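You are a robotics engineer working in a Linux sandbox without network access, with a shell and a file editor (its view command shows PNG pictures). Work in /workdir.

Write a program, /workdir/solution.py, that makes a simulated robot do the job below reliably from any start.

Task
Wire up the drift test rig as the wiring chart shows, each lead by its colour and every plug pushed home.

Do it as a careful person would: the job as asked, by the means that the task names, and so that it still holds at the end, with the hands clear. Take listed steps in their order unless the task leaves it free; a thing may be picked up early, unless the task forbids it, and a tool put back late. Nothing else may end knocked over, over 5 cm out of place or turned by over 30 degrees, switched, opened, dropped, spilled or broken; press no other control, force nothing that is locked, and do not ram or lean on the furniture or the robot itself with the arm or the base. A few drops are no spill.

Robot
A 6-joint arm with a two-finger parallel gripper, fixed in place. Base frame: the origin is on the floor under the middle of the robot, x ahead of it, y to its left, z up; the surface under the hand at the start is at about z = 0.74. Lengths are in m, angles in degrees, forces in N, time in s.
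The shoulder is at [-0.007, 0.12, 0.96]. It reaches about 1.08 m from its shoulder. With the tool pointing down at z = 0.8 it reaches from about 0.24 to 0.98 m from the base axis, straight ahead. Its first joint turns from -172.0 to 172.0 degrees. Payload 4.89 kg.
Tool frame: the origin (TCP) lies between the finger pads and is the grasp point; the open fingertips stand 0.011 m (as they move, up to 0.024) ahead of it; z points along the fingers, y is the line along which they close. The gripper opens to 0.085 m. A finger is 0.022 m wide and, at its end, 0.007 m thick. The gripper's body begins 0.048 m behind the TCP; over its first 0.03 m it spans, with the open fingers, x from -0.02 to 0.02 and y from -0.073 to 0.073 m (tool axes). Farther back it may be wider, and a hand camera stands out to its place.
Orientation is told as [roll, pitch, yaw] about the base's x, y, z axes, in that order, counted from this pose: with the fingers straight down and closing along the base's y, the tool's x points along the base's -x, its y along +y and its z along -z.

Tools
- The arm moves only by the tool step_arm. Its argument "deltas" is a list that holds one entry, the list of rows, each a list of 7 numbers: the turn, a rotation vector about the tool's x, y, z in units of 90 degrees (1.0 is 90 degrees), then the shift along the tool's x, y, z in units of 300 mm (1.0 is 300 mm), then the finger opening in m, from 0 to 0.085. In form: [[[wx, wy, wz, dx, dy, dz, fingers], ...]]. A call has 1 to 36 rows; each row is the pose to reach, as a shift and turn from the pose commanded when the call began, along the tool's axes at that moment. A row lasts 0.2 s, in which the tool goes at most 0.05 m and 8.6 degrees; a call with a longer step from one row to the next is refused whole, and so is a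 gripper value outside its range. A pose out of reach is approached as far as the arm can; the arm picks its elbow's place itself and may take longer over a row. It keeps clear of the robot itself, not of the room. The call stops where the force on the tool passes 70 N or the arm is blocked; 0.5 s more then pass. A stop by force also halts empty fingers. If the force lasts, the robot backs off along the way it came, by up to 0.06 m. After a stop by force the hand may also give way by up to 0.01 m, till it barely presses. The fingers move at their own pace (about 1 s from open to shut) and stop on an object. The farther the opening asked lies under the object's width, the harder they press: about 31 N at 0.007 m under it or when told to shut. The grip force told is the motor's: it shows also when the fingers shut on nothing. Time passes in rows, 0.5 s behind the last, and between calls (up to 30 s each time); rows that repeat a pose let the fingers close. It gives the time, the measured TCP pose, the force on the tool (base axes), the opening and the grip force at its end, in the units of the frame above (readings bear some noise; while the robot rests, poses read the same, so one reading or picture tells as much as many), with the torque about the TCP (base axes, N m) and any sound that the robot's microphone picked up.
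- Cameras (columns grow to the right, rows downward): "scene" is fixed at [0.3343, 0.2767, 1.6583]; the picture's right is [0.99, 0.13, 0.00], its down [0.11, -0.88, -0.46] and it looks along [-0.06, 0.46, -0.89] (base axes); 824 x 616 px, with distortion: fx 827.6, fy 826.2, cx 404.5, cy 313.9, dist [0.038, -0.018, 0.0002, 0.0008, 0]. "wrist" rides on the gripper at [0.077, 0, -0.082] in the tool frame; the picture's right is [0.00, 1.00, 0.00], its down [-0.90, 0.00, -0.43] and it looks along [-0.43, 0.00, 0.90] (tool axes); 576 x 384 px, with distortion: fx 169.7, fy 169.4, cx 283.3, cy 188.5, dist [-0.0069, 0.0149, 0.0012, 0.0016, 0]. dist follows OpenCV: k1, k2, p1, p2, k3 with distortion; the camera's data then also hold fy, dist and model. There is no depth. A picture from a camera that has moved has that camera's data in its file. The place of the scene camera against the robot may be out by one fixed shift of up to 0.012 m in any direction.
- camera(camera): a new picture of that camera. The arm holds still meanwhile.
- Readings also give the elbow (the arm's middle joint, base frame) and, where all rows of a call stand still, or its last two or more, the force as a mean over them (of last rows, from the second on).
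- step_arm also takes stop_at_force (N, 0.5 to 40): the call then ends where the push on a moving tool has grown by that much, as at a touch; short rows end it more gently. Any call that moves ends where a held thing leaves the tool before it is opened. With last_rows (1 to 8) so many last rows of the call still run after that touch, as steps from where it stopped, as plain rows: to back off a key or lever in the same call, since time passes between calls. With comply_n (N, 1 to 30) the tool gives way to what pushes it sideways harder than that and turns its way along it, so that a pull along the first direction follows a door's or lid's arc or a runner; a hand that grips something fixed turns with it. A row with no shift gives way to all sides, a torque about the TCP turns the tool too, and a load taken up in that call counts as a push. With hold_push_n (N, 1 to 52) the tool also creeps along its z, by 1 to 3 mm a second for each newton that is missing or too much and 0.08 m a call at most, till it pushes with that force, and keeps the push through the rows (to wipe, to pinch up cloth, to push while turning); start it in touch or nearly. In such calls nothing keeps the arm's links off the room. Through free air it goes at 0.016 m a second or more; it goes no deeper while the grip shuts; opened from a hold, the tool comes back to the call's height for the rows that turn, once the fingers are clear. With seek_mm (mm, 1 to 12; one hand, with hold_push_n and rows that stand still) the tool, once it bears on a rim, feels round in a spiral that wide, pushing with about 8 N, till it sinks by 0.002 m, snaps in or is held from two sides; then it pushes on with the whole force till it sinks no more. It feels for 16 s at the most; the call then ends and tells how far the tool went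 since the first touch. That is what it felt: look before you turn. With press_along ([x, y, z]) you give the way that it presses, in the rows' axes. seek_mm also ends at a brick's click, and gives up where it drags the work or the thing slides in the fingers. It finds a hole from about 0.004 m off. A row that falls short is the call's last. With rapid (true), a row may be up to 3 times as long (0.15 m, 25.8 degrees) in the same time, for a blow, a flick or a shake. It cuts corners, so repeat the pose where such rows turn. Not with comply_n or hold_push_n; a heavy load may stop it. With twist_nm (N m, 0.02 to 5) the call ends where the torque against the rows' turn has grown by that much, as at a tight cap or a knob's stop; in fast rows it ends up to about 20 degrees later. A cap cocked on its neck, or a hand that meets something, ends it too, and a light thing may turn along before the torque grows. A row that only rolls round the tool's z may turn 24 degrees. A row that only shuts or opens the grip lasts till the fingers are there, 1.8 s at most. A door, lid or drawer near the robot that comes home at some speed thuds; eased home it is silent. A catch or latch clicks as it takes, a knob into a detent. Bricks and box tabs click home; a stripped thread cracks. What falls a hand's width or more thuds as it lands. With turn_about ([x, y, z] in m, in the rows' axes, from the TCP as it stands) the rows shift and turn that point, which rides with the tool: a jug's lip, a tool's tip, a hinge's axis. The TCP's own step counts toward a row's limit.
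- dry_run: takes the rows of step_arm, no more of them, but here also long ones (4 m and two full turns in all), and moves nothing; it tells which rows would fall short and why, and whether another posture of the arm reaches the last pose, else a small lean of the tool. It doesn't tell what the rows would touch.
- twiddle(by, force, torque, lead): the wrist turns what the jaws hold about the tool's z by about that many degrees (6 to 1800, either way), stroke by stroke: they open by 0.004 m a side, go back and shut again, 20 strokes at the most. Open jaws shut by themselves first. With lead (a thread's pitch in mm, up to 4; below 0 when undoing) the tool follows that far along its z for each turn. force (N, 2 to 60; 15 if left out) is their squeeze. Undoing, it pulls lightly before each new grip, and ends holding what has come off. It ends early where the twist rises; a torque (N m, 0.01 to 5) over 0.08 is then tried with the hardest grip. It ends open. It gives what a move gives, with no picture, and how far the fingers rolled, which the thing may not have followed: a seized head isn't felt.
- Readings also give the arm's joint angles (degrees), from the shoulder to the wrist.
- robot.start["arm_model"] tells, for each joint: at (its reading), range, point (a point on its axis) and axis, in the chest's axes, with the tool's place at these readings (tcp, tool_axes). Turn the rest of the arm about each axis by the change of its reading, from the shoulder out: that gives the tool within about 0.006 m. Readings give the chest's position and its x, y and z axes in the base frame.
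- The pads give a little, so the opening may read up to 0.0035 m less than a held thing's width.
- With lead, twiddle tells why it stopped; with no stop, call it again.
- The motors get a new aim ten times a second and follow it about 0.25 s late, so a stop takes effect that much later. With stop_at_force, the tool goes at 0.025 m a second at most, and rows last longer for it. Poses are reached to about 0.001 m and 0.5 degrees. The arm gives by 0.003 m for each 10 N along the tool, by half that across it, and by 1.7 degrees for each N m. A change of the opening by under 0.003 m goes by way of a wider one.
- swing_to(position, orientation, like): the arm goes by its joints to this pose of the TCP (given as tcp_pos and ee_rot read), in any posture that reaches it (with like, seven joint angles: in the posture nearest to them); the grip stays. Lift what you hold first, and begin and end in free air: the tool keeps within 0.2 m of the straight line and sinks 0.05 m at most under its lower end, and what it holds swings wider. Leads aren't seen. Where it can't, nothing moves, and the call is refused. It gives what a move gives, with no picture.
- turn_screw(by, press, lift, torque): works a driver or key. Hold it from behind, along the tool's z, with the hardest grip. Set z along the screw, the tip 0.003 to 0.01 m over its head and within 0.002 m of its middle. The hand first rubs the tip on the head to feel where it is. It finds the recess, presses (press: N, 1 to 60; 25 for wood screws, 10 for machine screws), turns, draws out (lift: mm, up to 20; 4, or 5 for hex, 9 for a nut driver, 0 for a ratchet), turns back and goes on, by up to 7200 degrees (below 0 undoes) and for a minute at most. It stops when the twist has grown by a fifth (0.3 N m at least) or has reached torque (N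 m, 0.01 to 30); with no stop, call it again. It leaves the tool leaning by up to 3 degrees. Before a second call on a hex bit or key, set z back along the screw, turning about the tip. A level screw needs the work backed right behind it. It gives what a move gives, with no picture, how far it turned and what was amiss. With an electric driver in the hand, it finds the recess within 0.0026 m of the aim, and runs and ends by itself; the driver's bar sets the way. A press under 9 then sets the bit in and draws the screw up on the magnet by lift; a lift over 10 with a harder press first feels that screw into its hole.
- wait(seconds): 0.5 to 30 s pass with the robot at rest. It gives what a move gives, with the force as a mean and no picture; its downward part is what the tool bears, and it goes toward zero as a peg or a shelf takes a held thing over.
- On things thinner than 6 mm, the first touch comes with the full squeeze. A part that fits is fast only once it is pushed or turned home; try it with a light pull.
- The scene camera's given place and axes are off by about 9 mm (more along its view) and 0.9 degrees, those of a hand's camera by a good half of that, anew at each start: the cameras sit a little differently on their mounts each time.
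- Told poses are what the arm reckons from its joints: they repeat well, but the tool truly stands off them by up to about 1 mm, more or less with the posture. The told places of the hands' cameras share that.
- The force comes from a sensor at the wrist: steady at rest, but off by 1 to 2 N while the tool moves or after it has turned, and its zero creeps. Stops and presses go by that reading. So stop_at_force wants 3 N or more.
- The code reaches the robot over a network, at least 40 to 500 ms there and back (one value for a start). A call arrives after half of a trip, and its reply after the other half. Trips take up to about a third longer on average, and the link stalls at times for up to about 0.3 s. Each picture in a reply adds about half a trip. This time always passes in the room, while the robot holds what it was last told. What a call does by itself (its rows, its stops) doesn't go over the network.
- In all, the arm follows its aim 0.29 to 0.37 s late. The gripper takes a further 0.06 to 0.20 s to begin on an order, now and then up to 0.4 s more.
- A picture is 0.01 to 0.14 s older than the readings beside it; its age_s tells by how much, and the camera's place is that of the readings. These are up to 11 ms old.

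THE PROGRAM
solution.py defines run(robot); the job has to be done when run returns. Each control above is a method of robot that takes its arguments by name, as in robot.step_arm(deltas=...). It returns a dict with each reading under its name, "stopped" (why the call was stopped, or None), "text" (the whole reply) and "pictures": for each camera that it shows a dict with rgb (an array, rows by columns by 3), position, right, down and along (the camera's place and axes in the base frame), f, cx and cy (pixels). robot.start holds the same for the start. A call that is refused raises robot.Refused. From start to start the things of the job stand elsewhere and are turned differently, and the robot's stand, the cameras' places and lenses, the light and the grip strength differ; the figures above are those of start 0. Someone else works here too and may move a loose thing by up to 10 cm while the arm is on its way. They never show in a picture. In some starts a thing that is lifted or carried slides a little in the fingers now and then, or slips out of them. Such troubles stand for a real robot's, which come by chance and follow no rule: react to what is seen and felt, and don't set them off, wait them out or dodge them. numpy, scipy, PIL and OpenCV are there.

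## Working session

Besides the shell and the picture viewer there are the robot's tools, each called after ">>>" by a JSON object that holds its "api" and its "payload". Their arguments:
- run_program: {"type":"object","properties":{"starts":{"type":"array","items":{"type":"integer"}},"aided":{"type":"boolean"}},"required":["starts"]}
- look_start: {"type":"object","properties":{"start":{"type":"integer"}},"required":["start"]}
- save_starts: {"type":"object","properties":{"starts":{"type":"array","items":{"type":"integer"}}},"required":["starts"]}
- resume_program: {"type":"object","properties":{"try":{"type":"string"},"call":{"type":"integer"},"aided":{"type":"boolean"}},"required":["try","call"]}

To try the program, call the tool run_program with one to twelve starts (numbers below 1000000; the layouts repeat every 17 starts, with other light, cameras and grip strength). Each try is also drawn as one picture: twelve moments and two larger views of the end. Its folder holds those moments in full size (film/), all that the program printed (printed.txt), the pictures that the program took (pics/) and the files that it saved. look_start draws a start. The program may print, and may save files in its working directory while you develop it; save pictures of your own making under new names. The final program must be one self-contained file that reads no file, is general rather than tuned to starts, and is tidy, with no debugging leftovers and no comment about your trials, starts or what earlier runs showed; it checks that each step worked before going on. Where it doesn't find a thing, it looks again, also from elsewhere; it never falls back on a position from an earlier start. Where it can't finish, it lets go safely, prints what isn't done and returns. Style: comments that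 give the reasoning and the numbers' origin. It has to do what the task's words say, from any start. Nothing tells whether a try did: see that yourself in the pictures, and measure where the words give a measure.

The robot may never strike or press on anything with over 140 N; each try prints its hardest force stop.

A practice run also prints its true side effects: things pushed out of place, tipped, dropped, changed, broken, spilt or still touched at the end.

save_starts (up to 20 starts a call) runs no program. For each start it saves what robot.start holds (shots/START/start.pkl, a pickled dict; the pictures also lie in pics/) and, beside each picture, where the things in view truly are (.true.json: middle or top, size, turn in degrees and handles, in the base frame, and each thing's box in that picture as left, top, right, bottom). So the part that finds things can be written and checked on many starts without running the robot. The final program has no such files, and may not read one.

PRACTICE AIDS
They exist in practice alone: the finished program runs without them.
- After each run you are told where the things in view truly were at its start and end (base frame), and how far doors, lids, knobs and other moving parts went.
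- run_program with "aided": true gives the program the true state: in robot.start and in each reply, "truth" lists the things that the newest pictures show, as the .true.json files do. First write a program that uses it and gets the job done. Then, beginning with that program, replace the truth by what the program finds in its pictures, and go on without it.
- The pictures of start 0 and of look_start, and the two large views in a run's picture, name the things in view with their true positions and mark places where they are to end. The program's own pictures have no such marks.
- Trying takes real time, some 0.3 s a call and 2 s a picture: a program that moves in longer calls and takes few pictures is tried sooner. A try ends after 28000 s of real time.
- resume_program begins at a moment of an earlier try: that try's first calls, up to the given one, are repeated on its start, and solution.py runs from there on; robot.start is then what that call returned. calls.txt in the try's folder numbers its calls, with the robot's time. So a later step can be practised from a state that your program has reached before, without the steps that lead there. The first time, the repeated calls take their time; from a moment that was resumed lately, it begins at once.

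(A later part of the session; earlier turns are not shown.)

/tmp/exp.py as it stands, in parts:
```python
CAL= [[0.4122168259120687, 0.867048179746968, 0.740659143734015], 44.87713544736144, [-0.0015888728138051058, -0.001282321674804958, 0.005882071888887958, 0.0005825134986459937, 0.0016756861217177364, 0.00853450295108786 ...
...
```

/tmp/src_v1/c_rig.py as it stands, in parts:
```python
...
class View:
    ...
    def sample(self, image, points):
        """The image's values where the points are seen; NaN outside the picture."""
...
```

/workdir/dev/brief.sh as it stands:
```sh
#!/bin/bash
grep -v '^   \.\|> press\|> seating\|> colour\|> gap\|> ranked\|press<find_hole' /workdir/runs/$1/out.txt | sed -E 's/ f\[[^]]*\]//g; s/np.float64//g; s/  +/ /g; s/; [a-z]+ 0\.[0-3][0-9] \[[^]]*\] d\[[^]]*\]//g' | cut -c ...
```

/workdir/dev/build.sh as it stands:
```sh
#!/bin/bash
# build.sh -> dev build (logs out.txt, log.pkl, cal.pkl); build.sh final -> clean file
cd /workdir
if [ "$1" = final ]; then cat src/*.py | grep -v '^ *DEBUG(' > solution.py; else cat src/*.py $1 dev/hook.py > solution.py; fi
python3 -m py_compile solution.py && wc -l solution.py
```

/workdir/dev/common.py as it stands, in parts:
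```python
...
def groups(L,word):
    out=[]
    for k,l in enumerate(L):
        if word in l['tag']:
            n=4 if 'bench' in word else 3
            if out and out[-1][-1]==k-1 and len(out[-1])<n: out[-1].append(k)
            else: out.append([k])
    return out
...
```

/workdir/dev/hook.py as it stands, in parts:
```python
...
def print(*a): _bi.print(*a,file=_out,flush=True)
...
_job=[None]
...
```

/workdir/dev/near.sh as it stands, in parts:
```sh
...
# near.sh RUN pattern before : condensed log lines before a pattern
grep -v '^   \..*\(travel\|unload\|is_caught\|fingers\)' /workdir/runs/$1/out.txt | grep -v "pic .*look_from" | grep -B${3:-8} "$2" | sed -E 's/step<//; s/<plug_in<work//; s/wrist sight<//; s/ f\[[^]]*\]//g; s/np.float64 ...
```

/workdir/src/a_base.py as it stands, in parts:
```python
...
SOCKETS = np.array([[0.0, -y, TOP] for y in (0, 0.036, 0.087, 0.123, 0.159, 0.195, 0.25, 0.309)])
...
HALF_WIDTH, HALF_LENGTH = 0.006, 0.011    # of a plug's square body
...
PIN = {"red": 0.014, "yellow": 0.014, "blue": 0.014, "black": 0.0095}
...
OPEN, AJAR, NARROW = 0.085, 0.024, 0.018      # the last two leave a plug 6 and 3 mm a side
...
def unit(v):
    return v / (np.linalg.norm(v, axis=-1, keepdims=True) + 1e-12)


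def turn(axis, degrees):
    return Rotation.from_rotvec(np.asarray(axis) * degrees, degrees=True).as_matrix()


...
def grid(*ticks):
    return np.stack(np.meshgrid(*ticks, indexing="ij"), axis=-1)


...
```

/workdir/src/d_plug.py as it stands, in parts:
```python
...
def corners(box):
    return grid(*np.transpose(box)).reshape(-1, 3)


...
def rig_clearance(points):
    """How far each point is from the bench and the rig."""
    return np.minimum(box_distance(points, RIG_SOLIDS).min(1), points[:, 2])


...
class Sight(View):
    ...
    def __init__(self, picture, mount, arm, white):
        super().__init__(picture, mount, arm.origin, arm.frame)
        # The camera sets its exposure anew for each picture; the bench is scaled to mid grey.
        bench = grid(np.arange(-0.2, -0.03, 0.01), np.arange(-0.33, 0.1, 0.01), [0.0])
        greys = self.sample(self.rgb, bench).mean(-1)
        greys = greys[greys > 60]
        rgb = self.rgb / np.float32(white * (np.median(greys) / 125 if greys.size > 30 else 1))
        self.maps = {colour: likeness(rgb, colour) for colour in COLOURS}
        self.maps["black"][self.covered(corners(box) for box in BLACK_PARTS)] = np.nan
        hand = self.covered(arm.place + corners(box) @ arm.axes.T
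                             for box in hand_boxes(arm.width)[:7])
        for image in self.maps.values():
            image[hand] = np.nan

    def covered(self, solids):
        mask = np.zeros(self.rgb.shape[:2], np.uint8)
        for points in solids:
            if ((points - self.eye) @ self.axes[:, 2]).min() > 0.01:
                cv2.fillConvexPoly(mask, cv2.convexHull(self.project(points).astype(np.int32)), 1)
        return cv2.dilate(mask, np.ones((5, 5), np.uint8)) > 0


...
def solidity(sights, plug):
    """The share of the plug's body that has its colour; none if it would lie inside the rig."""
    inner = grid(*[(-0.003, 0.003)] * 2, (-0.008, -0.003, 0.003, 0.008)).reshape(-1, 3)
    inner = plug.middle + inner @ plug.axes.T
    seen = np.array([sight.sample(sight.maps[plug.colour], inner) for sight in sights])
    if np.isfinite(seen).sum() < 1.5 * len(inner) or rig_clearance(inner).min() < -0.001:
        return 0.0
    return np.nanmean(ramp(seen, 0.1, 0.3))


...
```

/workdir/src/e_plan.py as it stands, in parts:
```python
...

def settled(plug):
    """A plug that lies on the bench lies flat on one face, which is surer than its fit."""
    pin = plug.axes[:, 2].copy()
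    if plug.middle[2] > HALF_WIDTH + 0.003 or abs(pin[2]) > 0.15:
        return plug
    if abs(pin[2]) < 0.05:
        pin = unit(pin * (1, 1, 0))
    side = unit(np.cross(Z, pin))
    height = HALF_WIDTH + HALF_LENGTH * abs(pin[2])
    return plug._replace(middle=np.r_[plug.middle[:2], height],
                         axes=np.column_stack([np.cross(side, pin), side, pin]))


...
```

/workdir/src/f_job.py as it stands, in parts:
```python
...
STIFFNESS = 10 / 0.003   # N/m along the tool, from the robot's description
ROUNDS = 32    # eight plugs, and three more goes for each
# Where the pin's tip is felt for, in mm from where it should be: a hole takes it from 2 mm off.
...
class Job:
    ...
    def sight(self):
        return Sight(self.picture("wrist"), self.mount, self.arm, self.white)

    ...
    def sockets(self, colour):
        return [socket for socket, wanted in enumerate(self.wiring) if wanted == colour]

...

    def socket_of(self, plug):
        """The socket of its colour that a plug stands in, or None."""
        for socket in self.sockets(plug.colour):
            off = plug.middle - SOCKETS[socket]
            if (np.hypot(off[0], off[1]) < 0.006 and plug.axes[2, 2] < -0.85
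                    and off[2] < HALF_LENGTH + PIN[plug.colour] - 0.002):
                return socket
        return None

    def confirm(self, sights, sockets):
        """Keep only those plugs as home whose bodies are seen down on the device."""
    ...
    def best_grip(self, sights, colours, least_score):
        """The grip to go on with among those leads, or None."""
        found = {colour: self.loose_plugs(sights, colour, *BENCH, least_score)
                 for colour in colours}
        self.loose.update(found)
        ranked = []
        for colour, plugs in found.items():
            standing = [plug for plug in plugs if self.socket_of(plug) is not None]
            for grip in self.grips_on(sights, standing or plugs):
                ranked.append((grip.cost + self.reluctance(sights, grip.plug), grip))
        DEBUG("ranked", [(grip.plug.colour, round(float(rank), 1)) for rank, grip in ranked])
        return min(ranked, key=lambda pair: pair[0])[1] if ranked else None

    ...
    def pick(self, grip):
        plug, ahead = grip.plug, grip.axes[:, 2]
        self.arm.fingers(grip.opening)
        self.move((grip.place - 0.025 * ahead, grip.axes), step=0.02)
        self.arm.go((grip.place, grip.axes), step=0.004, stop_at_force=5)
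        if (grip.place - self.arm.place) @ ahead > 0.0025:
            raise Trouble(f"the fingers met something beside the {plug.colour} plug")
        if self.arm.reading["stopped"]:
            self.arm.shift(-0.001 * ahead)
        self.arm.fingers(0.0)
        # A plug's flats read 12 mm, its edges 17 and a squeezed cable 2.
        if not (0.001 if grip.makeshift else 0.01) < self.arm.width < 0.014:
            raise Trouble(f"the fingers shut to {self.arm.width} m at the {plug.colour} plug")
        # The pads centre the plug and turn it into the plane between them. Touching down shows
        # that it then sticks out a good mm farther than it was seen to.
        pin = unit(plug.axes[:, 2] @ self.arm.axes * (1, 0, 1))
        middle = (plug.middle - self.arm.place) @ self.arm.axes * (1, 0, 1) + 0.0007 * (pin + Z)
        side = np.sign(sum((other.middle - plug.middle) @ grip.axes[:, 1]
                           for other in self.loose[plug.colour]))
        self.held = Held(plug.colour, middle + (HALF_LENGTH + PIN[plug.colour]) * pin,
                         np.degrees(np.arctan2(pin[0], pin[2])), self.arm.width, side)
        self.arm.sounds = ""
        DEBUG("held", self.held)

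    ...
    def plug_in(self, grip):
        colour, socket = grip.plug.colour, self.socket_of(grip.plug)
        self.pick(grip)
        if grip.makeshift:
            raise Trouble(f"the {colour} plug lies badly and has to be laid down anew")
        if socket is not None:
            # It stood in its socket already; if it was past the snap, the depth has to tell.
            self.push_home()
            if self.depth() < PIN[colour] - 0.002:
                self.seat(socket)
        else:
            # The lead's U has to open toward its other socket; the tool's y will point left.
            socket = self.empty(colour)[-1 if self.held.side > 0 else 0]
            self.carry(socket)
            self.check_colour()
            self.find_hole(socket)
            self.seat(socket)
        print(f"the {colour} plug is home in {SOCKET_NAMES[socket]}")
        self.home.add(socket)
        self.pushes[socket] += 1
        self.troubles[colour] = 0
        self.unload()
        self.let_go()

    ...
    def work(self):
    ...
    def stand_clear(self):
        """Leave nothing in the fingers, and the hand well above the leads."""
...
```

View /workdir/v/a.png

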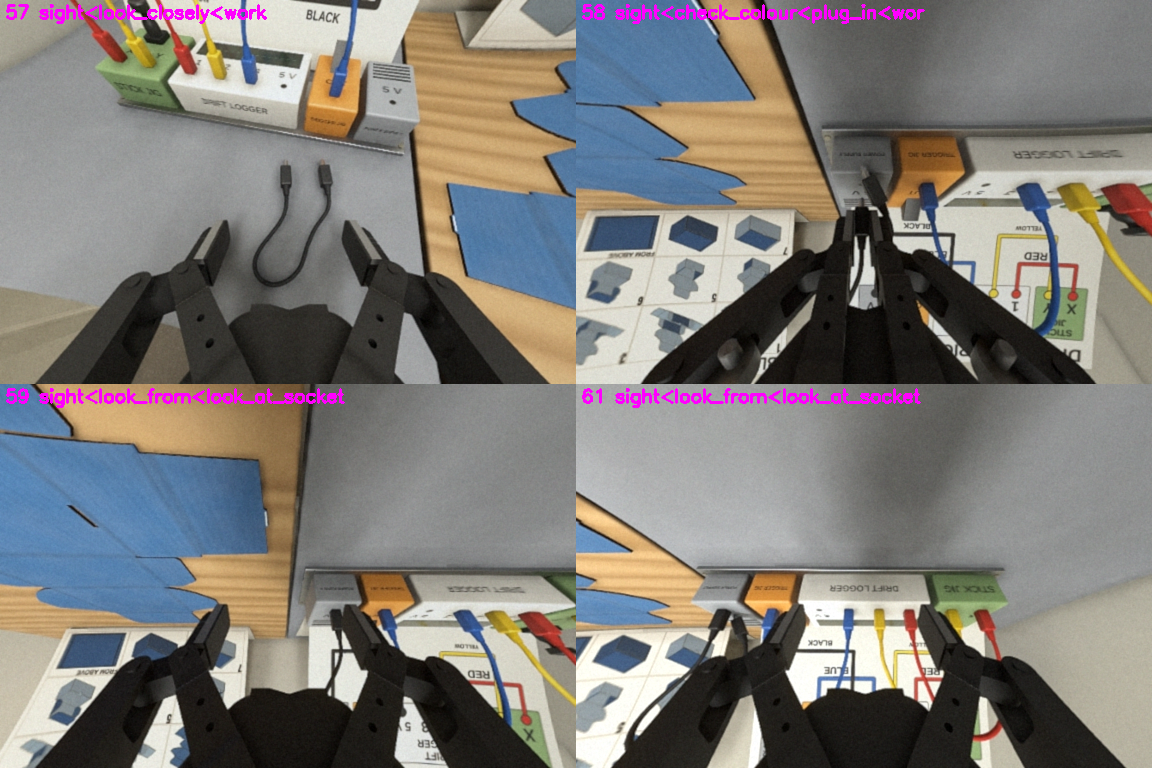

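```bash
cd /workdir && cp -r src src_bak4 && python3 - <<'E'
def rep(p,a,b):
    s=open(p).read(); assert s.count(a)==1,(a,s.count(a)); open(p,'w').write(s.replace(a,b))
rep('src/e_plan.py','''def settled(plug):
    """A plug that lies on the bench lies flat on one face, which is surer than its fit."""
    pin = plug.axes[:, 2].copy()
    if plug.middle[2] > HALF_WIDTH + 0.003 or abs(pin[2]) > 0.15:
        return plug
    if abs(pin[2]) < 0.05:
        pin = unit(pin * (1, 1, 0))
    side = unit(np.cross(Z, pin))
    height = HALF_WIDTH + HALF_LENGTH * abs(pin[2])
    return plug._replace(middle=np.r_[plug.middle[:2], height],
                         axes=np.column_stack([np.cross(side, pin), side, pin]))
''','''def standing_in(plug):
    """The socket that a plug stands in, or None."""
    for socket, off in enumerate(plug.middle - SOCKETS):
        if (np.hypot(off[0], off[1]) < 0.006 and plug.axes[2, 2] < -0.85
                and off[2] < HALF_LENGTH + PIN[plug.colour] - 0.002):
            return socket
    return None


def settled(plug):
    """A plug stands straight in a socket and lies flat on the bench; that is surer than a fit."""
    _, side, pin = plug.axes.T
    if (socket := standing_in(plug)) is not None:
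        side, pin = unit(side * (1, 1, 0)), -Z
        middle = np.r_[SOCKETS[socket, :2], plug.middle[2]]
    elif plug.middle[2] < HALF_WIDTH + 0.003 and abs(pin[2]) < 0.15:
        if abs(pin[2]) < 0.05:
            pin = unit(pin * (1, 1, 0))
        side = unit(np.cross(Z, pin))
        middle = np.r_[plug.middle[:2], HALF_WIDTH + HALF_LENGTH * abs(pin[2])]
    else:
        return plug
    return plug._replace(middle=middle, axes=np.column_stack([np.cross(side, pin), side, pin]))
''')
rep('src/f_job.py','''    def socket_of(self, plug):
        """The socket of its colour that a plug stands in, or None."""
        for socket in self.sockets(plug.colour):
            off = plug.middle - SOCKETS[socket]
            if (np.hypot(off[0], off[1]) < 0.006 and plug.axes[2, 2] < -0.85
                    and off[2] < HALF_LENGTH + PIN[plug.colour] - 0.002):
                return socket
        return None

''','')
rep('src/f_job.py','''[plug for plug in plugs if self.socket_of(plug) is not None]''','''[plug for plug in plugs if standing_in(plug) in self.sockets(colour)]''')
rep('src/f_job.py','''grip.plug.colour, self.socket_of(grip.plug)''','''grip.plug.colour, standing_in(grip.plug)''')
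rep('src/f_job.py','''        if socket is not None:
            # It stood''','''        if socket in self.sockets(colour):
            # It stood''')
E
grep -n socket_of src/*.py; cat dev/cal.sh; cat dev/x22.py | head -30; sed -n 270,276p runs/024_start215/calls.txt
```

```text
#!/bin/bash
# cal.sh RUN exp.py -> builds solution with the run's calibration
cd /workdir; python3 -c "
import pickle,numpy as np;c=pickle.load(open('runs/$1/cal.pkl','rb'));print('CAL=',[np.asarray(x).tolist() for x in c])" > /tmp/exp.py; cat $2 >> /tmp/exp.py; dev/build.sh /tmp/exp.py
SHOW=('yellow',)

def resumed(robot,home=()):
    job=Job(robot); o,y,m,w=CAL
    job.arm.origin,job.arm.frame=np.array(o),turn(Z,y); job.mount=np.array(m); job.white=np.array(w)
    job.chart=(np.array([0.12,-0.12,0]),0.0); job.wiring='red yellow red yellow blue black blue black'.split(); _job[0]=job
    job.home=set(home)
    return job
def show(j,label,cams=('scene','wrist')):
    T={}
    for c in cams:
        o=j.robot.camera(camera=c)
        for t in o.get('truth') or []:
            if t['name'].split()[0] in SHOW and t['name'].split()[1] in('plug','lead'):
                T[tuple(t['centre'])]=t
    print('@',label,'; '.join(sorted(f"{t['name'][0]}{t['name'][-4]} {((np.array(t['centre'])-j.arm.origin)@j.arm.frame*1000).round().astype(int).tolist()} {t.get('tilt','')}" for t in T.values())))
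def take(j,colour,side):
    s=j.look_at_bench(); plugs=j.loose[colour]=j.loose_plugs(s,colour,*BENCH,SURE)
    p=max(plugs,key=lambda p:side*p.middle[1]); g=j.look_closely(j.grips_on(s,[p])[0]); j.pick(g); return g
SHOW=('red',)
def run(robot):
    j=resumed(robot); a=j.arm
    take(j,'red',1)
    before=j.pin_down(SOCKETS[0]+(-0.065,0,0.034))
    rows=a.rows(j.high_way(*before),0.035,7.0)
    for k in range(0,len(rows),4):
        j.move(*rows[k:k+4]); show(j,f'{k} tcp {(a.place*1000).round()} {attitude_angles(a.axes).round()}',('wrist','scene'))
    j.put_down(); show(j,'down',('wrist',))
270 452.5 s step_arm
271 454.7 s step_arm
272 455.8 s step_arm
273 457.3 s step_arm
274 462.6 s step_arm
275 462.7 s camera
276 464.3 s step_arm
```

```bash
cd /workdir && cat > dev/x23.py <<'E'

def run(robot):
    job=Job(robot); o,y,m,w=CAL
    job.arm.origin,job.arm.frame=np.array(o),turn(Z,y); job.mount=np.array(m); job.white=np.array(w)
    job.chart=(np.array([0.12,-0.12,0]),0.0); job.wiring='red yellow red yellow blue black blue black'.split(); _job[0]=job
    job.home={0,1,2,3,4,6,7}; job.pushes=[1,1,1,1,1,0,1,1]; job.arm.grip=OPEN
    job.find_rig=job.read_wiring=lambda:None
    job.work(); job.stand_clear(); print(job.home)
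E
dev/cal.sh 024_start215 dev/x23.py
```

```text
1391 solution.py
```

>>> {"api": "resume_program", "payload": {"try": "024_start215", "call": 273, "aided": true}}

```text
start 215: the program ran to its end; ended at 902 s after 272 calls; force stops 0; side effects: none; picture: runs/025_start215/film.png
truly, at the start (base frame, m): red lead middle [0.415, 0.553, 0.743]; red plug middle [0.445, 0.621, 0.746], turned -42.0 degrees; red plug middle [0.479, 0.591, 0.746], turned -42.0 degrees; yellow lead middle [0.48, 0.425, 0.743]; yellow plug middle [0.536, 0.475, 0.746], turned -66.0 degrees; yellow plug middle [0.554, 0.433, 0.746], turned -66.0 degrees; blue lead middle [0.288, 0.64, 0.743]; blue plug middle [0.341, 0.693, 0.746], turned -62.0 degrees; blue plug middle [0.362, 0.652, 0.746], turned -62.0 degrees; black lead middle [0.509, 0.488, 0.743]; black plug middle [0.538, 0.545, 0.746], turned -31.0 degrees; black plug middle [0.578, 0.521, 0.746], turned -31.0 degrees; blue mailer left front ear middle [0.682, 0.266, 0.741], turned to -0.0 degrees (shut 90.0, open 0.0); blue mailer front wall middle [0.758, 0.189, 0.741], turned to 0.0 degrees (shut 90.0, open 0.0); blue mailer right front ear middle [0.834, 0.114, 0.741], turned to -0.0 degrees (shut 90.0, open 0.0); blue mailer left outer wall middle [0.731, 0.338, 0.741], turned to -0.0 degrees (shut 90.0, open 0.0)
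truly, at the end (base frame, m): red lead middle [0.481, 0.734, 0.864]; red plug middle [0.509, 0.7, 0.796], turned 136.0 degrees; red plug middle [0.448, 0.762, 0.796], turned 135.0 degrees; yellow lead middle [0.507, 0.71, 0.864]; yellow plug middle [0.534, 0.675, 0.796], turned 136.0 degrees; yellow plug middle [0.473, 0.736, 0.796], turned 135.0 degrees; blue lead middle [0.598, 0.625, 0.863]; blue plug middle [0.624, 0.585, 0.796], turned 135.0 degrees; blue plug middle [0.56, 0.649, 0.796], turned 134.0 degrees; black lead middle [0.643, 0.585, 0.851]; black plug middle [0.666, 0.543, 0.798], turned 121.0 degrees; black plug middle [0.586, 0.624, 0.798], turned 138.0 degrees; blue mailer left inner wall middle [0.677, 0.392, 0.741], turned to -0.0 degrees (shut 90.0, open 0.0); blue mailer left wall top middle [0.704, 0.366, 0.741], turned to -0.0 degrees (shut 90.0, open 0.0); blue mailer left outer wall middle [0.731, 0.338, 0.741], turned to -0.0 degrees (shut 90.0, open 0.0); wiring chart middle [0.679, 0.826, 0.873], turned -48.0 degrees
truly, parts that move: blue mailer left front ear turns from 90 (shut) to 0 (open) degrees: -0 at the start, -0 to -0 on the way, -0 at the end; blue mailer front wall turns from 90 (shut) to 0 (open) degrees: 0 at the start, 0 to 0 on the way, 0 at the end; blue mailer right front ear turns from 90 (shut) to 0 (open) degrees: -0 at the start, -0 to -0 on the way, -0 at the end; blue mailer left outer wall turns from 90 (shut) to 0 (open) degrees: -0 at the start, -0 to -0 on the way, -0 at the end; blue mailer left inner wall turns from 90 (shut) to 0 (open) degrees: -0 at the start, -0 to -0 on the way, -0 at the end; blue mailer left wall top turns from 90 (shut) to 0 (open) degrees: -0 at the start, -0 to -0 on the way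, -0 at the end; door lever turns from 0 (shut) to 40 (open) degrees: -0 at the start, -0 to -0 on the way, -0 at the end; blue mailer left back ear turns from 90 (shut) to 0 (open) degrees: 0 at the start, 0 to 0 on the way, 0 at the end
```

```bash
cd /workdir && grep -v "^   \. \|> seating\|> colour\|> ranked" runs/025_start215/out.txt | sed -E 's/ f\[[^]]*\]//g; s/np.float64//g; s/  +/ /g; s/<plug_in<work//; s/; [a-z]+ 0\.[0-2][0-9] \[[^]]*\] d\[[^]]*\]//g' | cut -c1-170
```

```text
 > gap 7 0.003660606060606061 
the black plug is not seen home in power supply 5 V
 > plugs [black 0.72 [ -14.2 -269.7 53.5] d[-0.99 0.07 -0.13]; black 0.66 [ 0.9 -309.7 57.2] d[ 0.32 -0.13 -0.94]; black 0.41 [ -47.4 -270.4 78.4] d[-0.14 0.17 -0.98]] 
 > grips [cost 1.8 at -17 op 0.024 att [ 95. 0. -40.]] 
 > plugs [black 0.68 [ -17. -277.6 56.7] d[ 0.38 -0.77 0.51]; black 0.62 [ 0.6 -311.3 58. ] d[-0.02 0.5 -0.86]] 
 > grips [cost 5.3 at -17 op 0.024 att [ 75. 0. -40.]] 
 > held Held(colour='black', tip=array([0.0108, 0. , 0.0413]), slant=(39.800000000000004), width=0.0122, side=(1.0)) true-belief [-0.4 -0.3 3.3] tilt 1
 > press [ 0.0004 -0.3086 -0.0131] [-3.0387 1.6298 14.6 ] true-belief [-0.4 -0.2 3.7] tilt 2
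 > press [ 0.0004 -0.3085 -0.0132] [-5.5825 3.1883 24.8 ] true-belief [-0.4 -0.1 3.7] tilt 2
 > press [ 0.0004 -0.3085 -0.0132] [-7.2083 3.6851 29.7 ] true-belief [-0.4 -0.2 3.7] tilt 2
the black plug is home in power supply 5 V
 > gap 7 0.0005666666666666667 
 > plugs [black 0.72 [ -12.7 -270.8 53. ] d[-0.98 0.15 -0.16]; black 0.53 [ 77.2 -284.1 19.8] d[-0.96 0.19 0.19]; black 0.42 [ 37.1 -294.4 53.7] d[ 0.78 -0.41 -0.47]; bla
 > grips [cost 19.6 MAKESHIFT at -9 op 0.018 att [-8. 6. 6.]] 
 > plugs [black 0.70 [ -16.6 -270.8 55.8] d[-0.99 0.12 -0.07]; black 0.42 [ -25.1 -285. 29.6] d[-0.19 -0.21 0.96]] 
 > grips [cost 23.5 MAKESHIFT at -9 op 0.018 att [-6. 5. 11.]] 
 ! #39 t=523.7 step<pick [0.6369, 0.5613, 0.8273] [5.2, 10.9, 39.5] F [0.7, -0.1, 0.9] w 0.0176 0.0 q7 -6.0 stopped in row 7: the force on the tool changed by as much as 
trying again: the fingers met something beside the black plug
 > gap 7 0.00055 
 > plugs [black 0.70 [ -14.8 -270.2 52.3] d[-0.96 0.17 -0.2 ]; black 0.49 [ 78.1 -282.5 18.7] d[-0.94 0.28 0.19]; black 0.40 [ -47.1 -270.7 75.4] d[-0.06 0.07 -1. ]] 
 > grips [cost 15.9 at -15 op 0.018 att [-10. 0. 23.]] 
 > plugs [black 0.69 [ -18.9 -271.1 62.8] d[-0.99 0.09 0.13]; black 0.53 [ 1. -277.1 52.8] d[-0.98 0.12 -0.15]] 
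 > grips [cost 24.3 MAKESHIFT at -9 op 0.018 att [-7. 13. 23.]] 
 ! #56 t=551.8 step<pick [0.6385, 0.5595, 0.8247] [14.6, 21.9, 43.8] F [-0.2, 0.5, 1.1] w 0.0176 0.1 q7 -11.6 stopped in row 6: the force on the tool changed by as much a
trying again: the fingers met something beside the black plug
 > plugs [black 0.63 [ -14. -271. 54.4] d[-0.97 0.17 -0.15]] 
 > grips [cost 31.2 MAKESHIFT at -9 op 0.018 att [-7. 17. 6.]] 
 > plugs [black 0.76 [ -15.6 -270. 53.8] d[-0.99 0.11 0. ]] 
 > grips [cost 35.7 MAKESHIFT at -9 op 0.018 att [-6. 10. 15.]] 
 ! #75 t=578.1 step<pick [0.6404, 0.562, 0.8254] [11.1, 15.0, 41.2] F [0.9, 0.3, 0.4] w 0.0182 0.1 q7 -9.0 stopped in row 7: the force on the tool changed by as much as w
trying again: the fingers met something beside the black plug
 > gap 7 0.0006666666666666668 
 > plugs [black 0.73 [ -14.6 -270.3 52.7] d[-0.96 0.16 -0.23]; black 0.52 [ 80.7 -283.2 18. ] d[ 0.95 -0.19 -0.23]; black 0.42 [ -44.1 -272.4 74.5] d[-0.32 0.28 0.9 ]] 
 > grips [cost 24.8 at -15 op 0.018 att [-6. 14. 21.]] 
 > plugs [black 0.71 [ -14.6 -269.8 52.3] d[-0.85 0.21 -0.47]; black 0.67 [ -20.3 -274. 66.2] d[-0.92 -0.06 0.4 ]] 
 > grips [cost 27.5 at -17 op 0.018 att [-6. 15. 21.]] 
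 ! #92 t=608.9 step<pick [0.6396, 0.5588, 0.8235] [16.1, 20.0, 45.2] F [0.9, 0.4, 1.8] w 0.0176 0.0 q7 -13.5 stopped in row 7: the force on the tool changed by as much as
trying again: the fingers met something beside the black plug
 > gap 7 0.0005894736842105264 
 > plugs [black 0.73 [ -14.7 -271. 53.5] d[-0.98 0.15 -0.15]; black 0.56 [ -3.5 -308.4 68.3] d[ 0.51 -0.16 -0.84]; black 0.54 [ 78.5 -285. 19.3] d[-0.96 0.18 0.19]; black
 > grips [cost 39.5 MAKESHIFT at -9 op 0.018 att [-8. 2. 6.]] 
 > plugs [black 0.70 [ -20.3 -271.6 62.3] d[-0.99 0.06 0.15]] 
 > grips [cost 39.4 MAKESHIFT at 4 op 0.024 att [-15. 32. -2.]] 
trying again: the fingers shut to 0.0 m at the black plug
 > plugs [black 0.57 [ -16.6 -269.7 53.7] d[-0.96 0.18 -0.21]; black 0.41 [ -27.9 -259.5 90.2] d[-0. -0.09 -1. ]] 
 > grips [cost 38.0 at -15 op 0.018 att [-8. 11. 23.]] 
 > plugs [black 0.67 [ -16.7 -268.1 49.9] d[-0.91 0.17 -0.39]; black 0.63 [ -20.9 -272.6 66.5] d[-0.91 -0.07 0.42]] 
 > grips [cost 35.3 MAKESHIFT at -44 op 0.018 att [-7. 8. 19.]] 
 > held Held(colour='black', tip=array([0.0367, 0. , 0.0581]), slant=(48.235569336322165), width=0.0026, side=(-1.0)) true-belief [ 0.6 -11.6 4.6] tilt 77
trying again: the black plug lies badly and has to be laid down anew
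 > gap 7 0.001105 
 > plugs [black 0.55 [ 79.7 -284.7 22.3] d[-0.3 -0.06 -0.95]; black 0.44 [ 86.6 -283.9 34.4] d[ 0.04 -0.08 -1. ]] 
 > grips [cost 37.5 MAKESHIFT at -43 op 0.018 att [ 70. 15. -46.]] 
 > plugs [black 0.46 [ 88.1 -278.1 18.9] d[ 0.3 0.34 -0.89]; black 0.45 [ 79.9 -288.4 36.8] d[ 0.33 0.47 -0.82]] 
 > grips [None] 
trying again: from near by, no black plug can be gripped where one was seen
 > gap 7 0.00114 
 > plugs [black 0.54 [ 79.6 -284.6 21.9] d[-0.24 -0.03 -0.97]; black 0.37 [ 88.3 -282.6 35.3] d[ 0.07 -0.01 -1. ]] 
 > grips [cost 42.4 MAKESHIFT at -43 op 0.01 att [ 68. 17. -48.]] 
 > plugs [black 0.36 [ 90.5 -279.6 26.5] d[ 0.58 0.26 -0.78]] 
 > grips [None] 
trying again: from near by, no black plug can be gripped where one was seen
 > plugs [black 0.76 [ -27.5 -282.8 20.8] d[-0.1 -0.33 -0.94]] 
 > grips [cost 0.8 at -17 op 0.024 att [ 2. -19. -34.]] 
 > plugs [black 0.68 [ -27.1 -283.2 21.4] d[-0. -0.36 -0.93]; black 0.34 [ -35.7 -275.1 12. ] d[ 0.68 -0.61 -0.41]] 
 > grips [cost 5.3 at -17 op 0.024 att [ -4. -21. -41.]] 
trying again: the fingers shut to 0.0173 m at the black plug
 > gap 7 0.0010176470588235296 
 > plugs [black 0.52 [ 81.1 -284.8 22. ] d[-0.87 0.01 -0.5 ]] 
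 > grips [cost 57.2 MAKESHIFT at -37 op 0.01 att [ 21. 33. -21.]] 
 > plugs [black 0.38 [ 88.9 -269.5 19.4] d[-0.45 0.6 0.66]; black 0.32 [ 80. -279.4 36.9] d[-0.52 0.12 0.85]] 
 > grips [None] 
trying again: from near by, no black plug can be gripped where one was seen
 > gap 7 0.0009155555555555557 
 > plugs [black 0.70 [ -28.2 -282.7 21.3] d[-0.16 -0.34 -0.93]; black 0.48 [ 85.2 -283.2 16.2] d[ 0.97 -0.1 -0.21]] 
 > grips [cost 8.5 at -17 op 0.024 att [ -3. -21. -32.]] 
 > plugs [black 0.70 [ -27.3 -283. 21.8] d[-0.03 -0.36 -0.93]] 
 > grips [cost 9.7 at -17 op 0.024 att [ 10. -20. -35.]] 
trying again: the fingers shut to 0.016 m at the black plug
 > plugs [black 0.74 [ -29.3 -282.8 23.3] d[-0.3 -0.32 -0.9 ]] 
 > grips [cost 15.7 at -16 op 0.024 att [ -4. -21. -32.]] 
 > plugs [black 0.70 [ -28.4 -282.9 22.5] d[-0.08 -0.34 -0.94]] 
 > grips [cost 13.2 at -17 op 0.024 att [ 2. -20. -35.]] 
trying again: the fingers shut to 0.0166 m at the black plug
 > gap 7 0.0006378378378378379 
 > plugs [black 0.73 [ -28.3 -282.4 22. ] d[-0.19 -0.31 -0.93]] 
 > grips [cost 20.2 at -16 op 0.024 att [ 6. -17. -35.]] 
 > plugs [black 0.69 [ -30. -282.8 22.2] d[-0.24 -0.33 -0.91]; black 0.35 [ -38.4 -274.2 10. ] d[-0.48 -0.8 0.35]] 
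 > grips [cost 19.7 at -16 op 0.024 att [ 12. -17. -30.]] 
 > held Held(colour='black', tip=array([0.0112, 0. , 0.0434]), slant=(47.91188567091093), width=0.0131, side=(1.0)) true-belief [0. 1.5 1.3] tilt 25
 > hover [ 0.0001 -0.0001 0.0025] [-0.0002 -0.1414 0.5 ] true-belief [0.8 0.1 1. ] tilt 3
 > press [ 0.0003 -0.1958 -0.0064] [-2.7604 -2.3303 9.7 ] true-belief [0.9 0.7 0.9] tilt 2
 ! #252 t=879.9 step<press<push_home<seat [0.5673, 0.6051, 0.8117] [-0.3, -49.8, 45.6] F [-2.8, -2.5, 20.0] w 0.0122 39.0 q7 -4.4 {'heard': 'snap'}
 > press [ 0.0002 -0.1952 -0.0111] [-3.7474 0.2164 20. ] true-belief [0.6 0.7 1.6] tilt 0
 > press [ 0.0002 -0.1951 -0.0111] [-5.7978 0.4308 27.5 ] true-belief [0.7 0.7 1.7] tilt 0
the black plug is home in logger 5 V
 > gap 0 0.0015515151515151516 
 > gap 1 0.0011647058823529414 
 > gap 2 0.001488659793814433 
 > gap 3 0.0014555555555555556 
 > gap 4 0.00155 
 > gap 5 0.0006917647058823529 
 > gap 6 0.00248 
 > gap 7 0.0006914285714285715 
{0, 1, 2, 3, 4, 5, 6, 7}
real 464 cpu 80
```

```bash
cd /workdir && python3 - <<'E'
def rep(p,a,b):
    s=open(p).read(); assert s.count(a)==1,(a,s.count(a)); open(p,'w').write(s.replace(a,b))
rep('src/d_plug.py','''    """The share of the plug's body that has its colour; none if it would lie inside the rig."""
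    inner = grid(*[(-0.003, 0.003)] * 2, (-0.008, -0.003, 0.003, 0.008)).reshape(-1, 3)
    inner = plug.middle + inner @ plug.axes.T
    seen = np.array([sight.sample(sight.maps[plug.colour], inner) for sight in sights])
''','''    """The share of the plug's body that has its colour; none if it is inside or behind the rig."""
    inner = grid(*[(-0.003, 0.003)] * 2, (-0.008, -0.003, 0.003, 0.008)).reshape(-1, 3)
    inner = plug.middle + inner @ plug.axes.T
    seen = np.array([sight.sample(sight.maps[plug.colour], inner) for sight in sights
                     if rig_clearance(np.linspace(plug.middle, sight.eye, 50)).min() > -0.003])
''')
rep('src/f_job.py','ROUNDS = 32    # eight plugs, and three more goes for each','ROUNDS = 40    # eight plugs, and four more goes for each')
import glob,re,numpy as np
R={}
for f in sorted(glob.glob('runs/01[3-5]*/out.txt')+glob.glob('runs/02[134]*/out.txt')):
    seen=set(); want=None
    for l in open(f):
        m=re.match(r"the (\w+) plug is home in (.*)",l)
        if m and m.group(1) not in seen: seen.add(m.group(1)); want=m.groups()
        m=re.match(r"  > plugs \[(\w+) ([\d.]+) \[([^\]]*)\]",l)
        if m and want:
            p=np.array(m.group(3).split(),float); R.setdefault(want,[]).append(p)
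            if p[2]>42 or p[0]>-24: print(f,want,m.group(2),p)
            want=None
for k,v in R.items(): print(k,len(v),np.median(v,0),np.std(v,0).round(1))
E
```

```text
runs/013_start37/out.txt ('black', 'power supply 5 V') 0.89 [ -21.  -360.    18.9]
runs/014_start53/out.txt ('yellow', 'logger 2') 0.46 [  -9.6 -146.3   58.4]
runs/021_start123/out.txt ('black', 'power supply 5 V') 0.59 [ -27.1 -280.6   48.5]
runs/021_start128/out.txt ('black', 'logger 5 V') 0.71 [   4.8 -277.6   54.7]
runs/023_start202/out.txt ('red', 'stick jig X') 0.70 [-30.3 -37.9  49. ]
runs/024_start215/out.txt ('black', 'power supply 5 V') 0.53 [  24.6 -295.1   56.3]
('black', 'logger 5 V') 24 [ -30.4  -237.1    19.25] [ 7.  25.5  7.1]
('red', 'logger 1') 43 [-30.4 -46.5  25. ] [0.4 1.  0.3]
('yellow', 'logger 2') 26 [-30.5  -81.4   24.45] [ 4.3 12.5  6.6]
('blue', 'trigger jig OUT') 39 [ -30.1 -209.1   24.7] [ 1.  41.9  1.9]
('yellow', 'stick jig Y') 27 [-30.7 -77.6  24.7] [0.3 0.7 0.5]
('black', 'power supply 5 V') 30 [ -30.2 -267.3   18.9] [10.  41.8  9.4]
('blue', 'logger 3') 15 [ -30.4 -200.1   24.7] [0.6 1.  0.4]
('red', 'stick jig X') 10 [-30.95 -41.4   25.25] [1.2 1.2 7.1]
```

```bash
cd /workdir && python3 - <<'E'
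def rep(p,a,b):
    s=open(p).read(); assert s.count(a)==1,(a,s.count(a)); open(p,'w').write(s.replace(a,b))
rep('src/f_job.py','''        # The pads centre the plug and turn it into the plane between them. Touching down shows
        # that it then sticks out a good mm farther than it was seen to.
''','''        # The pads centre the plug and turn it into the plane between them. Measured by touch, a
        # gripped plug sticks out a good mm farther than its pictures tell.
''')
rep('src/d_plug.py','''        hand = self.covered(arm.place + corners(box) @ arm.axes.T
                             for box''','''        hand = self.covered(arm.place + corners(box) @ arm.axes.T
                            for box''')
E
dev/build.sh final; grep -n "DEBUG\|open(\|pickle\|truth\|TODO" solution.py; awk 'length>100{print FILENAME": "FNR}' solution.py; python3 -m pyflakes solution.py 2>&1 | head; python3 - <<'E'
import ast,re,collections
s=open('/workdir/solution.py').read(); t=ast.parse(s)
names=[n.name for n in ast.walk(t) if isinstance(n,(ast.FunctionDef,ast.ClassDef))]
for n in t.body:
    if isinstance(n,ast.Assign): names+=[x.id for x in ast.walk(n.targets[0]) if isinstance(x,ast.Name)]
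print('unused:',[n for n in names if len(re.findall(r'\b'+n+r'\b',s))<2])
for f in ast.walk(t):
    if isinstance(f,ast.FunctionDef):
        st={x.id for x in ast.walk(f) if isinstance(x,ast.Name) and isinstance(x.ctx,ast.Store)}|{a.arg for a in f.args.args}
        ld={x.id for x in ast.walk(f) if isinstance(x,ast.Name) and isinstance(x.ctx,ast.Load)}
        u=st-ld-{'_','self'}
        if u: print(f.name,u)
attrs=collections.Counter(re.findall(r'\.(\w+)',s)); print([a for a in set(re.findall(r'self\.(\w+)',s)) if attrs[a]<2 and 'def '+a not in s])
print([l for l in s.splitlines() if re.search(r'#.*\b(run|runs|trial|start \d|earlier|tried)\b',l)])
E
md5sum solution.py; cp solution.py dev/final_a.py
```

```text
1326 solution.py
python3.13: No module named pyflakes
unused: []
[]
["# The chart leans back. Its rectangles run up the sheet, then to the left of the sheet's middle.", "# A plug's frame: the origin is the middle of its body, z runs along the pin."]
25bc4e34f56410e15e44b39803478a72  solution.py
```

>>> {"api": "run_program", "payload": {"starts": [300,301,302,303,304,305,306,307,308,309,310,311]}}

```text
start 300: the program ran to its end; ended at 614 s after 306 calls; force stops 0; side effects: none; picture: runs/026_start300/film.png
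truly, at the start (base frame, m): red lead middle [0.415, 0.553, 0.743]; red plug middle [0.445, 0.621, 0.746], turned -42.0 degrees; red plug middle [0.48, 0.591, 0.746], turned -42.0 degrees; yellow lead middle [0.48, 0.425, 0.743]; yellow plug middle [0.536, 0.475, 0.746], turned -66.0 degrees; yellow plug middle [0.554, 0.433, 0.746], turned -66.0 degrees; blue lead middle [0.288, 0.64, 0.743]; blue plug middle [0.341, 0.693, 0.746], turned -62.0 degrees; blue plug middle [0.362, 0.652, 0.746], turned -62.0 degrees; black lead middle [0.509, 0.488, 0.743]; black plug middle [0.538, 0.545, 0.746], turned -31.0 degrees; black plug middle [0.578, 0.521, 0.746], turned -31.0 degrees; door lever middle [0.012, 0.679, 1.021], turned to -0.0 degrees (shut 0.0, open 40.0); door middle [-0.192, 0.475, 0.999], turned to 0.0 degrees (shut 0.0, open 100.0)
truly, at the end (base frame, m): red lead middle [0.481, 0.733, 0.864]; red plug middle [0.509, 0.7, 0.796], turned 135.0 degrees; red plug middle [0.448, 0.762, 0.796], turned 135.0 degrees; yellow lead middle [0.508, 0.71, 0.864]; yellow plug middle [0.535, 0.675, 0.796], turned 135.0 degrees; yellow plug middle [0.473, 0.736, 0.796], turned 135.0 degrees; blue lead middle [0.596, 0.621, 0.864]; blue plug middle [0.624, 0.585, 0.796], turned 136.0 degrees; blue plug middle [0.56, 0.649, 0.796], turned 134.0 degrees; black lead middle [0.634, 0.58, 0.86]; black plug middle [0.666, 0.543, 0.798], turned 135.0 degrees; black plug middle [0.586, 0.624, 0.798], turned 135.0 degrees; blue mailer left inner wall middle [0.677, 0.392, 0.741], turned to -0.0 degrees (shut 90.0, open 0.0); blue mailer left wall top middle [0.704, 0.365, 0.741], turned to -0.0 degrees (shut 90.0, open 0.0); blue mailer left outer wall middle [0.731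, 0.338, 0.741], turned to -0.0 degrees (shut 90.0, open 0.0); wiring chart middle [0.679, 0.826, 0.873], turned -48.0 degrees
truly, parts that move: door lever turns from 0 (shut) to 40 (open) degrees: -0 at the start, -0 to -0 on the way, -0 at the end; door turns from 0 (shut) to 100 (open) degrees: 0 at the start, 0 to 0 on the way, 0 at the end; blue mailer left inner wall turns from 90 (shut) to 0 (open) degrees: -0 at the start, -0 to -0 on the way, -0 at the end; blue mailer left wall top turns from 90 (shut) to 0 (open) degrees: -0 at the start, -0 to -0 on the way, -0 at the end; blue mailer left outer wall turns from 90 (shut) to 0 (open) degrees: -0 at the start, -0 to -0 on the way, -0 at the end; blue mailer left front ear turns from 90 (shut) to 0 (open) degrees: -0 at the start, -0 to -0 on the way, -0 at the end; blue mailer left lid wing turns from 90 (shut) to 0 (open) degrees: 0 at the start, 0 to 0 on the way, 0 at the end; blue mailer left back ear turns from 90 (shut) to 0 (open) degrees: 0 at the start, 0 to 0 on the way, 0 at the end
chart: red joins stick jig X and logger 1
chart: yellow joins stick jig Y and logger 2
chart: blue joins logger 3 and trigger jig OUT
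chart: black joins logger 5 V and power supply 5 V
the yellow plug is home in logger 2
the yellow plug is home in stick jig Y
the blue plug is home in trigger jig OUT
trying again: the blue plug has left the fingers
the blue plug is home in logger 3
the red plug is home in stick jig X
the red plug is home in logger 1
the black plug is home in power supply 5 V
the black plug is home in logger 5 V
done: all eight plugs are home, as the chart shows

start 301: the program ran to its end; ended at 451 s after 280 calls; force stops 0; side effects: none; picture: runs/026_start301/film.png
truly, at the start (base frame, m): red lead middle [0.466, 0.596, 0.743]; red plug middle [0.487, 0.667, 0.746], turned -35.0 degrees; red plug middle [0.525, 0.641, 0.746], turned -35.0 degrees; yellow lead middle [0.55, 0.433, 0.743]; yellow plug middle [0.584, 0.499, 0.746], turned -45.0 degrees; yellow plug middle [0.616, 0.467, 0.746], turned -45.0 degrees; blue lead middle [0.341, 0.72, 0.743]; blue plug middle [0.393, 0.774, 0.746], turned -62.0 degrees; blue plug middle [0.414, 0.733, 0.746], turned -62.0 degrees; black lead middle [0.526, 0.533, 0.743]; black plug middle [0.548, 0.602, 0.746], turned -36.0 degrees; black plug middle [0.586, 0.575, 0.746], turned -36.0 degrees; door middle [-0.157, 0.511, 0.999], turned to 0.0 degrees (shut 0.0, open 100.0); door lever middle [0.047, 0.715, 1.021], turned to -0.0 degrees (shut 0.0, open 40.0)
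truly, at the end (base frame, m): red lead middle [0.518, 0.77, 0.864]; red plug middle [0.545, 0.736, 0.796], turned 135.0 degrees; red plug middle [0.483, 0.797, 0.796], turned 134.0 degrees; yellow lead middle [0.542, 0.743, 0.865]; yellow plug middle [0.57, 0.71, 0.796], turned 134.0 degrees; yellow plug middle [0.509, 0.772, 0.796], turned 135.0 degrees; blue lead middle [0.633, 0.657, 0.863]; blue plug middle [0.66, 0.62, 0.796], turned 135.0 degrees; blue plug middle [0.595, 0.684, 0.796], turned 135.0 degrees; black lead middle [0.665, 0.623, 0.862]; black plug middle [0.701, 0.579, 0.798], turned 135.0 degrees; black plug middle [0.621, 0.659, 0.798], turned 135.0 degrees; blue mailer left inner wall middle [0.712, 0.428, 0.741], turned to -0.0 degrees (shut 90.0, open 0.0); blue mailer left wall top middle [0.739, 0.401, 0.741], turned to -0.0 degrees (shut 90.0, open 0.0); wiring chart middle [0.717, 0.854, 0.873], turned -46.0 degrees; blue mailer left outer wall middle [0.767, 0.373, 0.741], turned to -0.0 degrees (shut 90.0, open 0.0)
truly, parts that move: door turns from 0 (shut) to 100 (open) degrees: 0 at the start, 0 to 0 on the way, 0 at the end; door lever turns from 0 (shut) to 40 (open) degrees: -0 at the start, -0 to -0 on the way, -0 at the end; blue mailer left inner wall turns from 90 (shut) to 0 (open) degrees: -0 at the start, -0 to -0 on the way, -0 at the end; blue mailer left wall top turns from 90 (shut) to 0 (open) degrees: -0 at the start, -0 to -0 on the way, -0 at the end; blue mailer left outer wall turns from 90 (shut) to 0 (open) degrees: -0 at the start, -0 to -0 on the way, -0 at the end; blue mailer left front ear turns from 90 (shut) to 0 (open) degrees: -0 at the start, -0 to -0 on the way, -0 at the end; blue mailer left back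 ear turns from 90 (shut) to 0 (open) degrees: 0 at the start, 0 to 0 on the way, 0 at the end
chart: red joins stick jig X and logger 1
chart: yellow joins stick jig Y and logger 2
chart: blue joins logger 3 and trigger jig OUT
chart: black joins logger 5 V and power supply 5 V
the red plug is home in stick jig X
the red plug is home in logger 1
the yellow plug is home in stick jig Y
the yellow plug is home in logger 2
the blue plug is home in logger 3
the blue plug is home in trigger jig OUT
the black plug is home in power supply 5 V
the black plug is home in logger 5 V
done: all eight plugs are home, as the chart shows

start 302: the program ran to its end; ended at 474 s after 271 calls; force stops 0; side effects: none; picture: runs/026_start302/film.png
truly, at the start (base frame, m): red lead middle [0.41, 0.511, 0.743]; red plug middle [0.455, 0.57, 0.746], turned -54.0 degrees; red plug middle [0.48, 0.532, 0.746], turned -55.0 degrees; yellow lead middle [0.57, 0.4, 0.743]; yellow plug middle [0.604, 0.467, 0.746], turned -45.0 degrees; yellow plug middle [0.636, 0.434, 0.746], turned -45.0 degrees; blue lead middle [0.395, 0.576, 0.743]; blue plug middle [0.389, 0.65, 0.746], turned -14.0 degrees; blue plug middle [0.434, 0.64, 0.746], turned -13.0 degrees; black lead middle [0.528, 0.441, 0.743]; black plug middle [0.533, 0.513, 0.746], turned -22.0 degrees; black plug middle [0.575, 0.496, 0.746], turned -22.0 degrees; blue mailer left inner wall middle [0.712, 0.357, 0.741], turned to -0.0 degrees (shut 90.0, open 0.0); blue mailer left front ear middle [0.718, 0.231, 0.741], turned to -0.0 degrees (shut 90.0, open 0.0); blue mailer left wall top middle [0.739, 0.33, 0.741], turned to -0.0 degrees (shut 90.0, open 0.0); blue mailer left outer wall middle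 [0.767, 0.303, 0.741], turned to -0.0 degrees (shut 90.0, open 0.0)
truly, at the end (base frame, m): red lead middle [0.517, 0.699, 0.864]; red plug middle [0.544, 0.665, 0.796], turned 135.0 degrees; red plug middle [0.483, 0.726, 0.796], turned 134.0 degrees; yellow lead middle [0.542, 0.672, 0.865]; yellow plug middle [0.57, 0.639, 0.796], turned 136.0 degrees; yellow plug middle [0.508, 0.701, 0.796], turned 135.0 degrees; blue lead middle [0.632, 0.586, 0.863]; blue plug middle [0.66, 0.55, 0.796], turned 134.0 degrees; blue plug middle [0.595, 0.614, 0.796], turned 135.0 degrees; black lead middle [0.664, 0.551, 0.862]; black plug middle [0.701, 0.508, 0.798], turned 136.0 degrees; black plug middle [0.621, 0.588, 0.798], turned 135.0 degrees; blue mailer left inner wall middle [0.712, 0.357, 0.741], turned to -0.0 degrees (shut 90.0, open 0.0); blue mailer left wall top middle [0.739, 0.33, 0.741], turned to -0.0 degrees (shut 90.0, open 0.0); blue mailer left outer wall middle [0.767, 0.303, 0.741], turned to -0.0 degrees (shut 90.0, open 0.0); wiring chart middle [0.704, 0.805, 0.873], turned -41.0 degrees
truly, parts that move: blue mailer left inner wall turns from 90 (shut) to 0 (open) degrees: -0 at the start, -0 to -0 on the way, -0 at the end; blue mailer left front ear turns from 90 (shut) to 0 (open) degrees: -0 at the start, -0 to -0 on the way, -0 at the end; blue mailer left wall top turns from 90 (shut) to 0 (open) degrees: -0 at the start, -0 to -0 on the way, -0 at the end; blue mailer left outer wall turns from 90 (shut) to 0 (open) degrees: -0 at the start, -0 to -0 on the way, -0 at the end; door lever turns from 0 (shut) to 40 (open) degrees: -0 at the start, -0 to -0 on the way, -0 at the end; blue mailer left lid wing turns from 90 (shut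) to 0 (open) degrees: 0 at the start, 0 to 0 on the way, 0 at the end; blue mailer left back ear turns from 90 (shut) to 0 (open) degrees: 0 at the start, 0 to 0 on the way, 0 at the end; blue mailer lid turns from 90 (shut) to 0 (open) degrees: -0 at the start, -0 to -0 on the way, -0 at the end
chart: red joins stick jig X and logger 1
chart: yellow joins stick jig Y and logger 2
chart: blue joins logger 3 and trigger jig OUT
chart: black joins logger 5 V and power supply 5 V
the red plug is home in logger 1
the red plug is home in stick jig X
the yellow plug is home in stick jig Y
the yellow plug is home in logger 2
the blue plug is home in trigger jig OUT
the blue plug is home in logger 3
the black plug is home in logger 5 V
the black plug is home in power supply 5 V
done: all eight plugs are home, as the chart shows

start 303: the program ran to its end; ended at 565 s after 279 calls; force stops 0; side effects: none; picture: runs/026_start303/film.png
truly, at the start (base frame, m): red lead middle [0.425, 0.567, 0.743]; red plug middle [0.464, 0.63, 0.746], turned -50.0 degrees; red plug middle [0.494, 0.595, 0.746], turned -50.0 degrees; yellow lead middle [0.543, 0.476, 0.743]; yellow plug middle [0.595, 0.53, 0.746], turned -62.0 degrees; yellow plug middle [0.616, 0.489, 0.746], turned -62.0 degrees; blue lead middle [0.346, 0.605, 0.743]; blue plug middle [0.385, 0.668, 0.746], turned -50.0 degrees; blue plug middle [0.415, 0.633, 0.746], turned -50.0 degrees; black lead middle [0.491, 0.515, 0.743]; black plug middle [0.527, 0.579, 0.746], turned -48.0 degrees; black plug middle [0.558, 0.544, 0.746], turned -48.0 degrees; door lever middle [0.047, 0.715, 1.021], turned to -0.0 degrees (shut 0.0, open 40.0); door middle [-0.157, 0.511, 0.999], turned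 to 0.0 degrees (shut 0.0, open 100.0)
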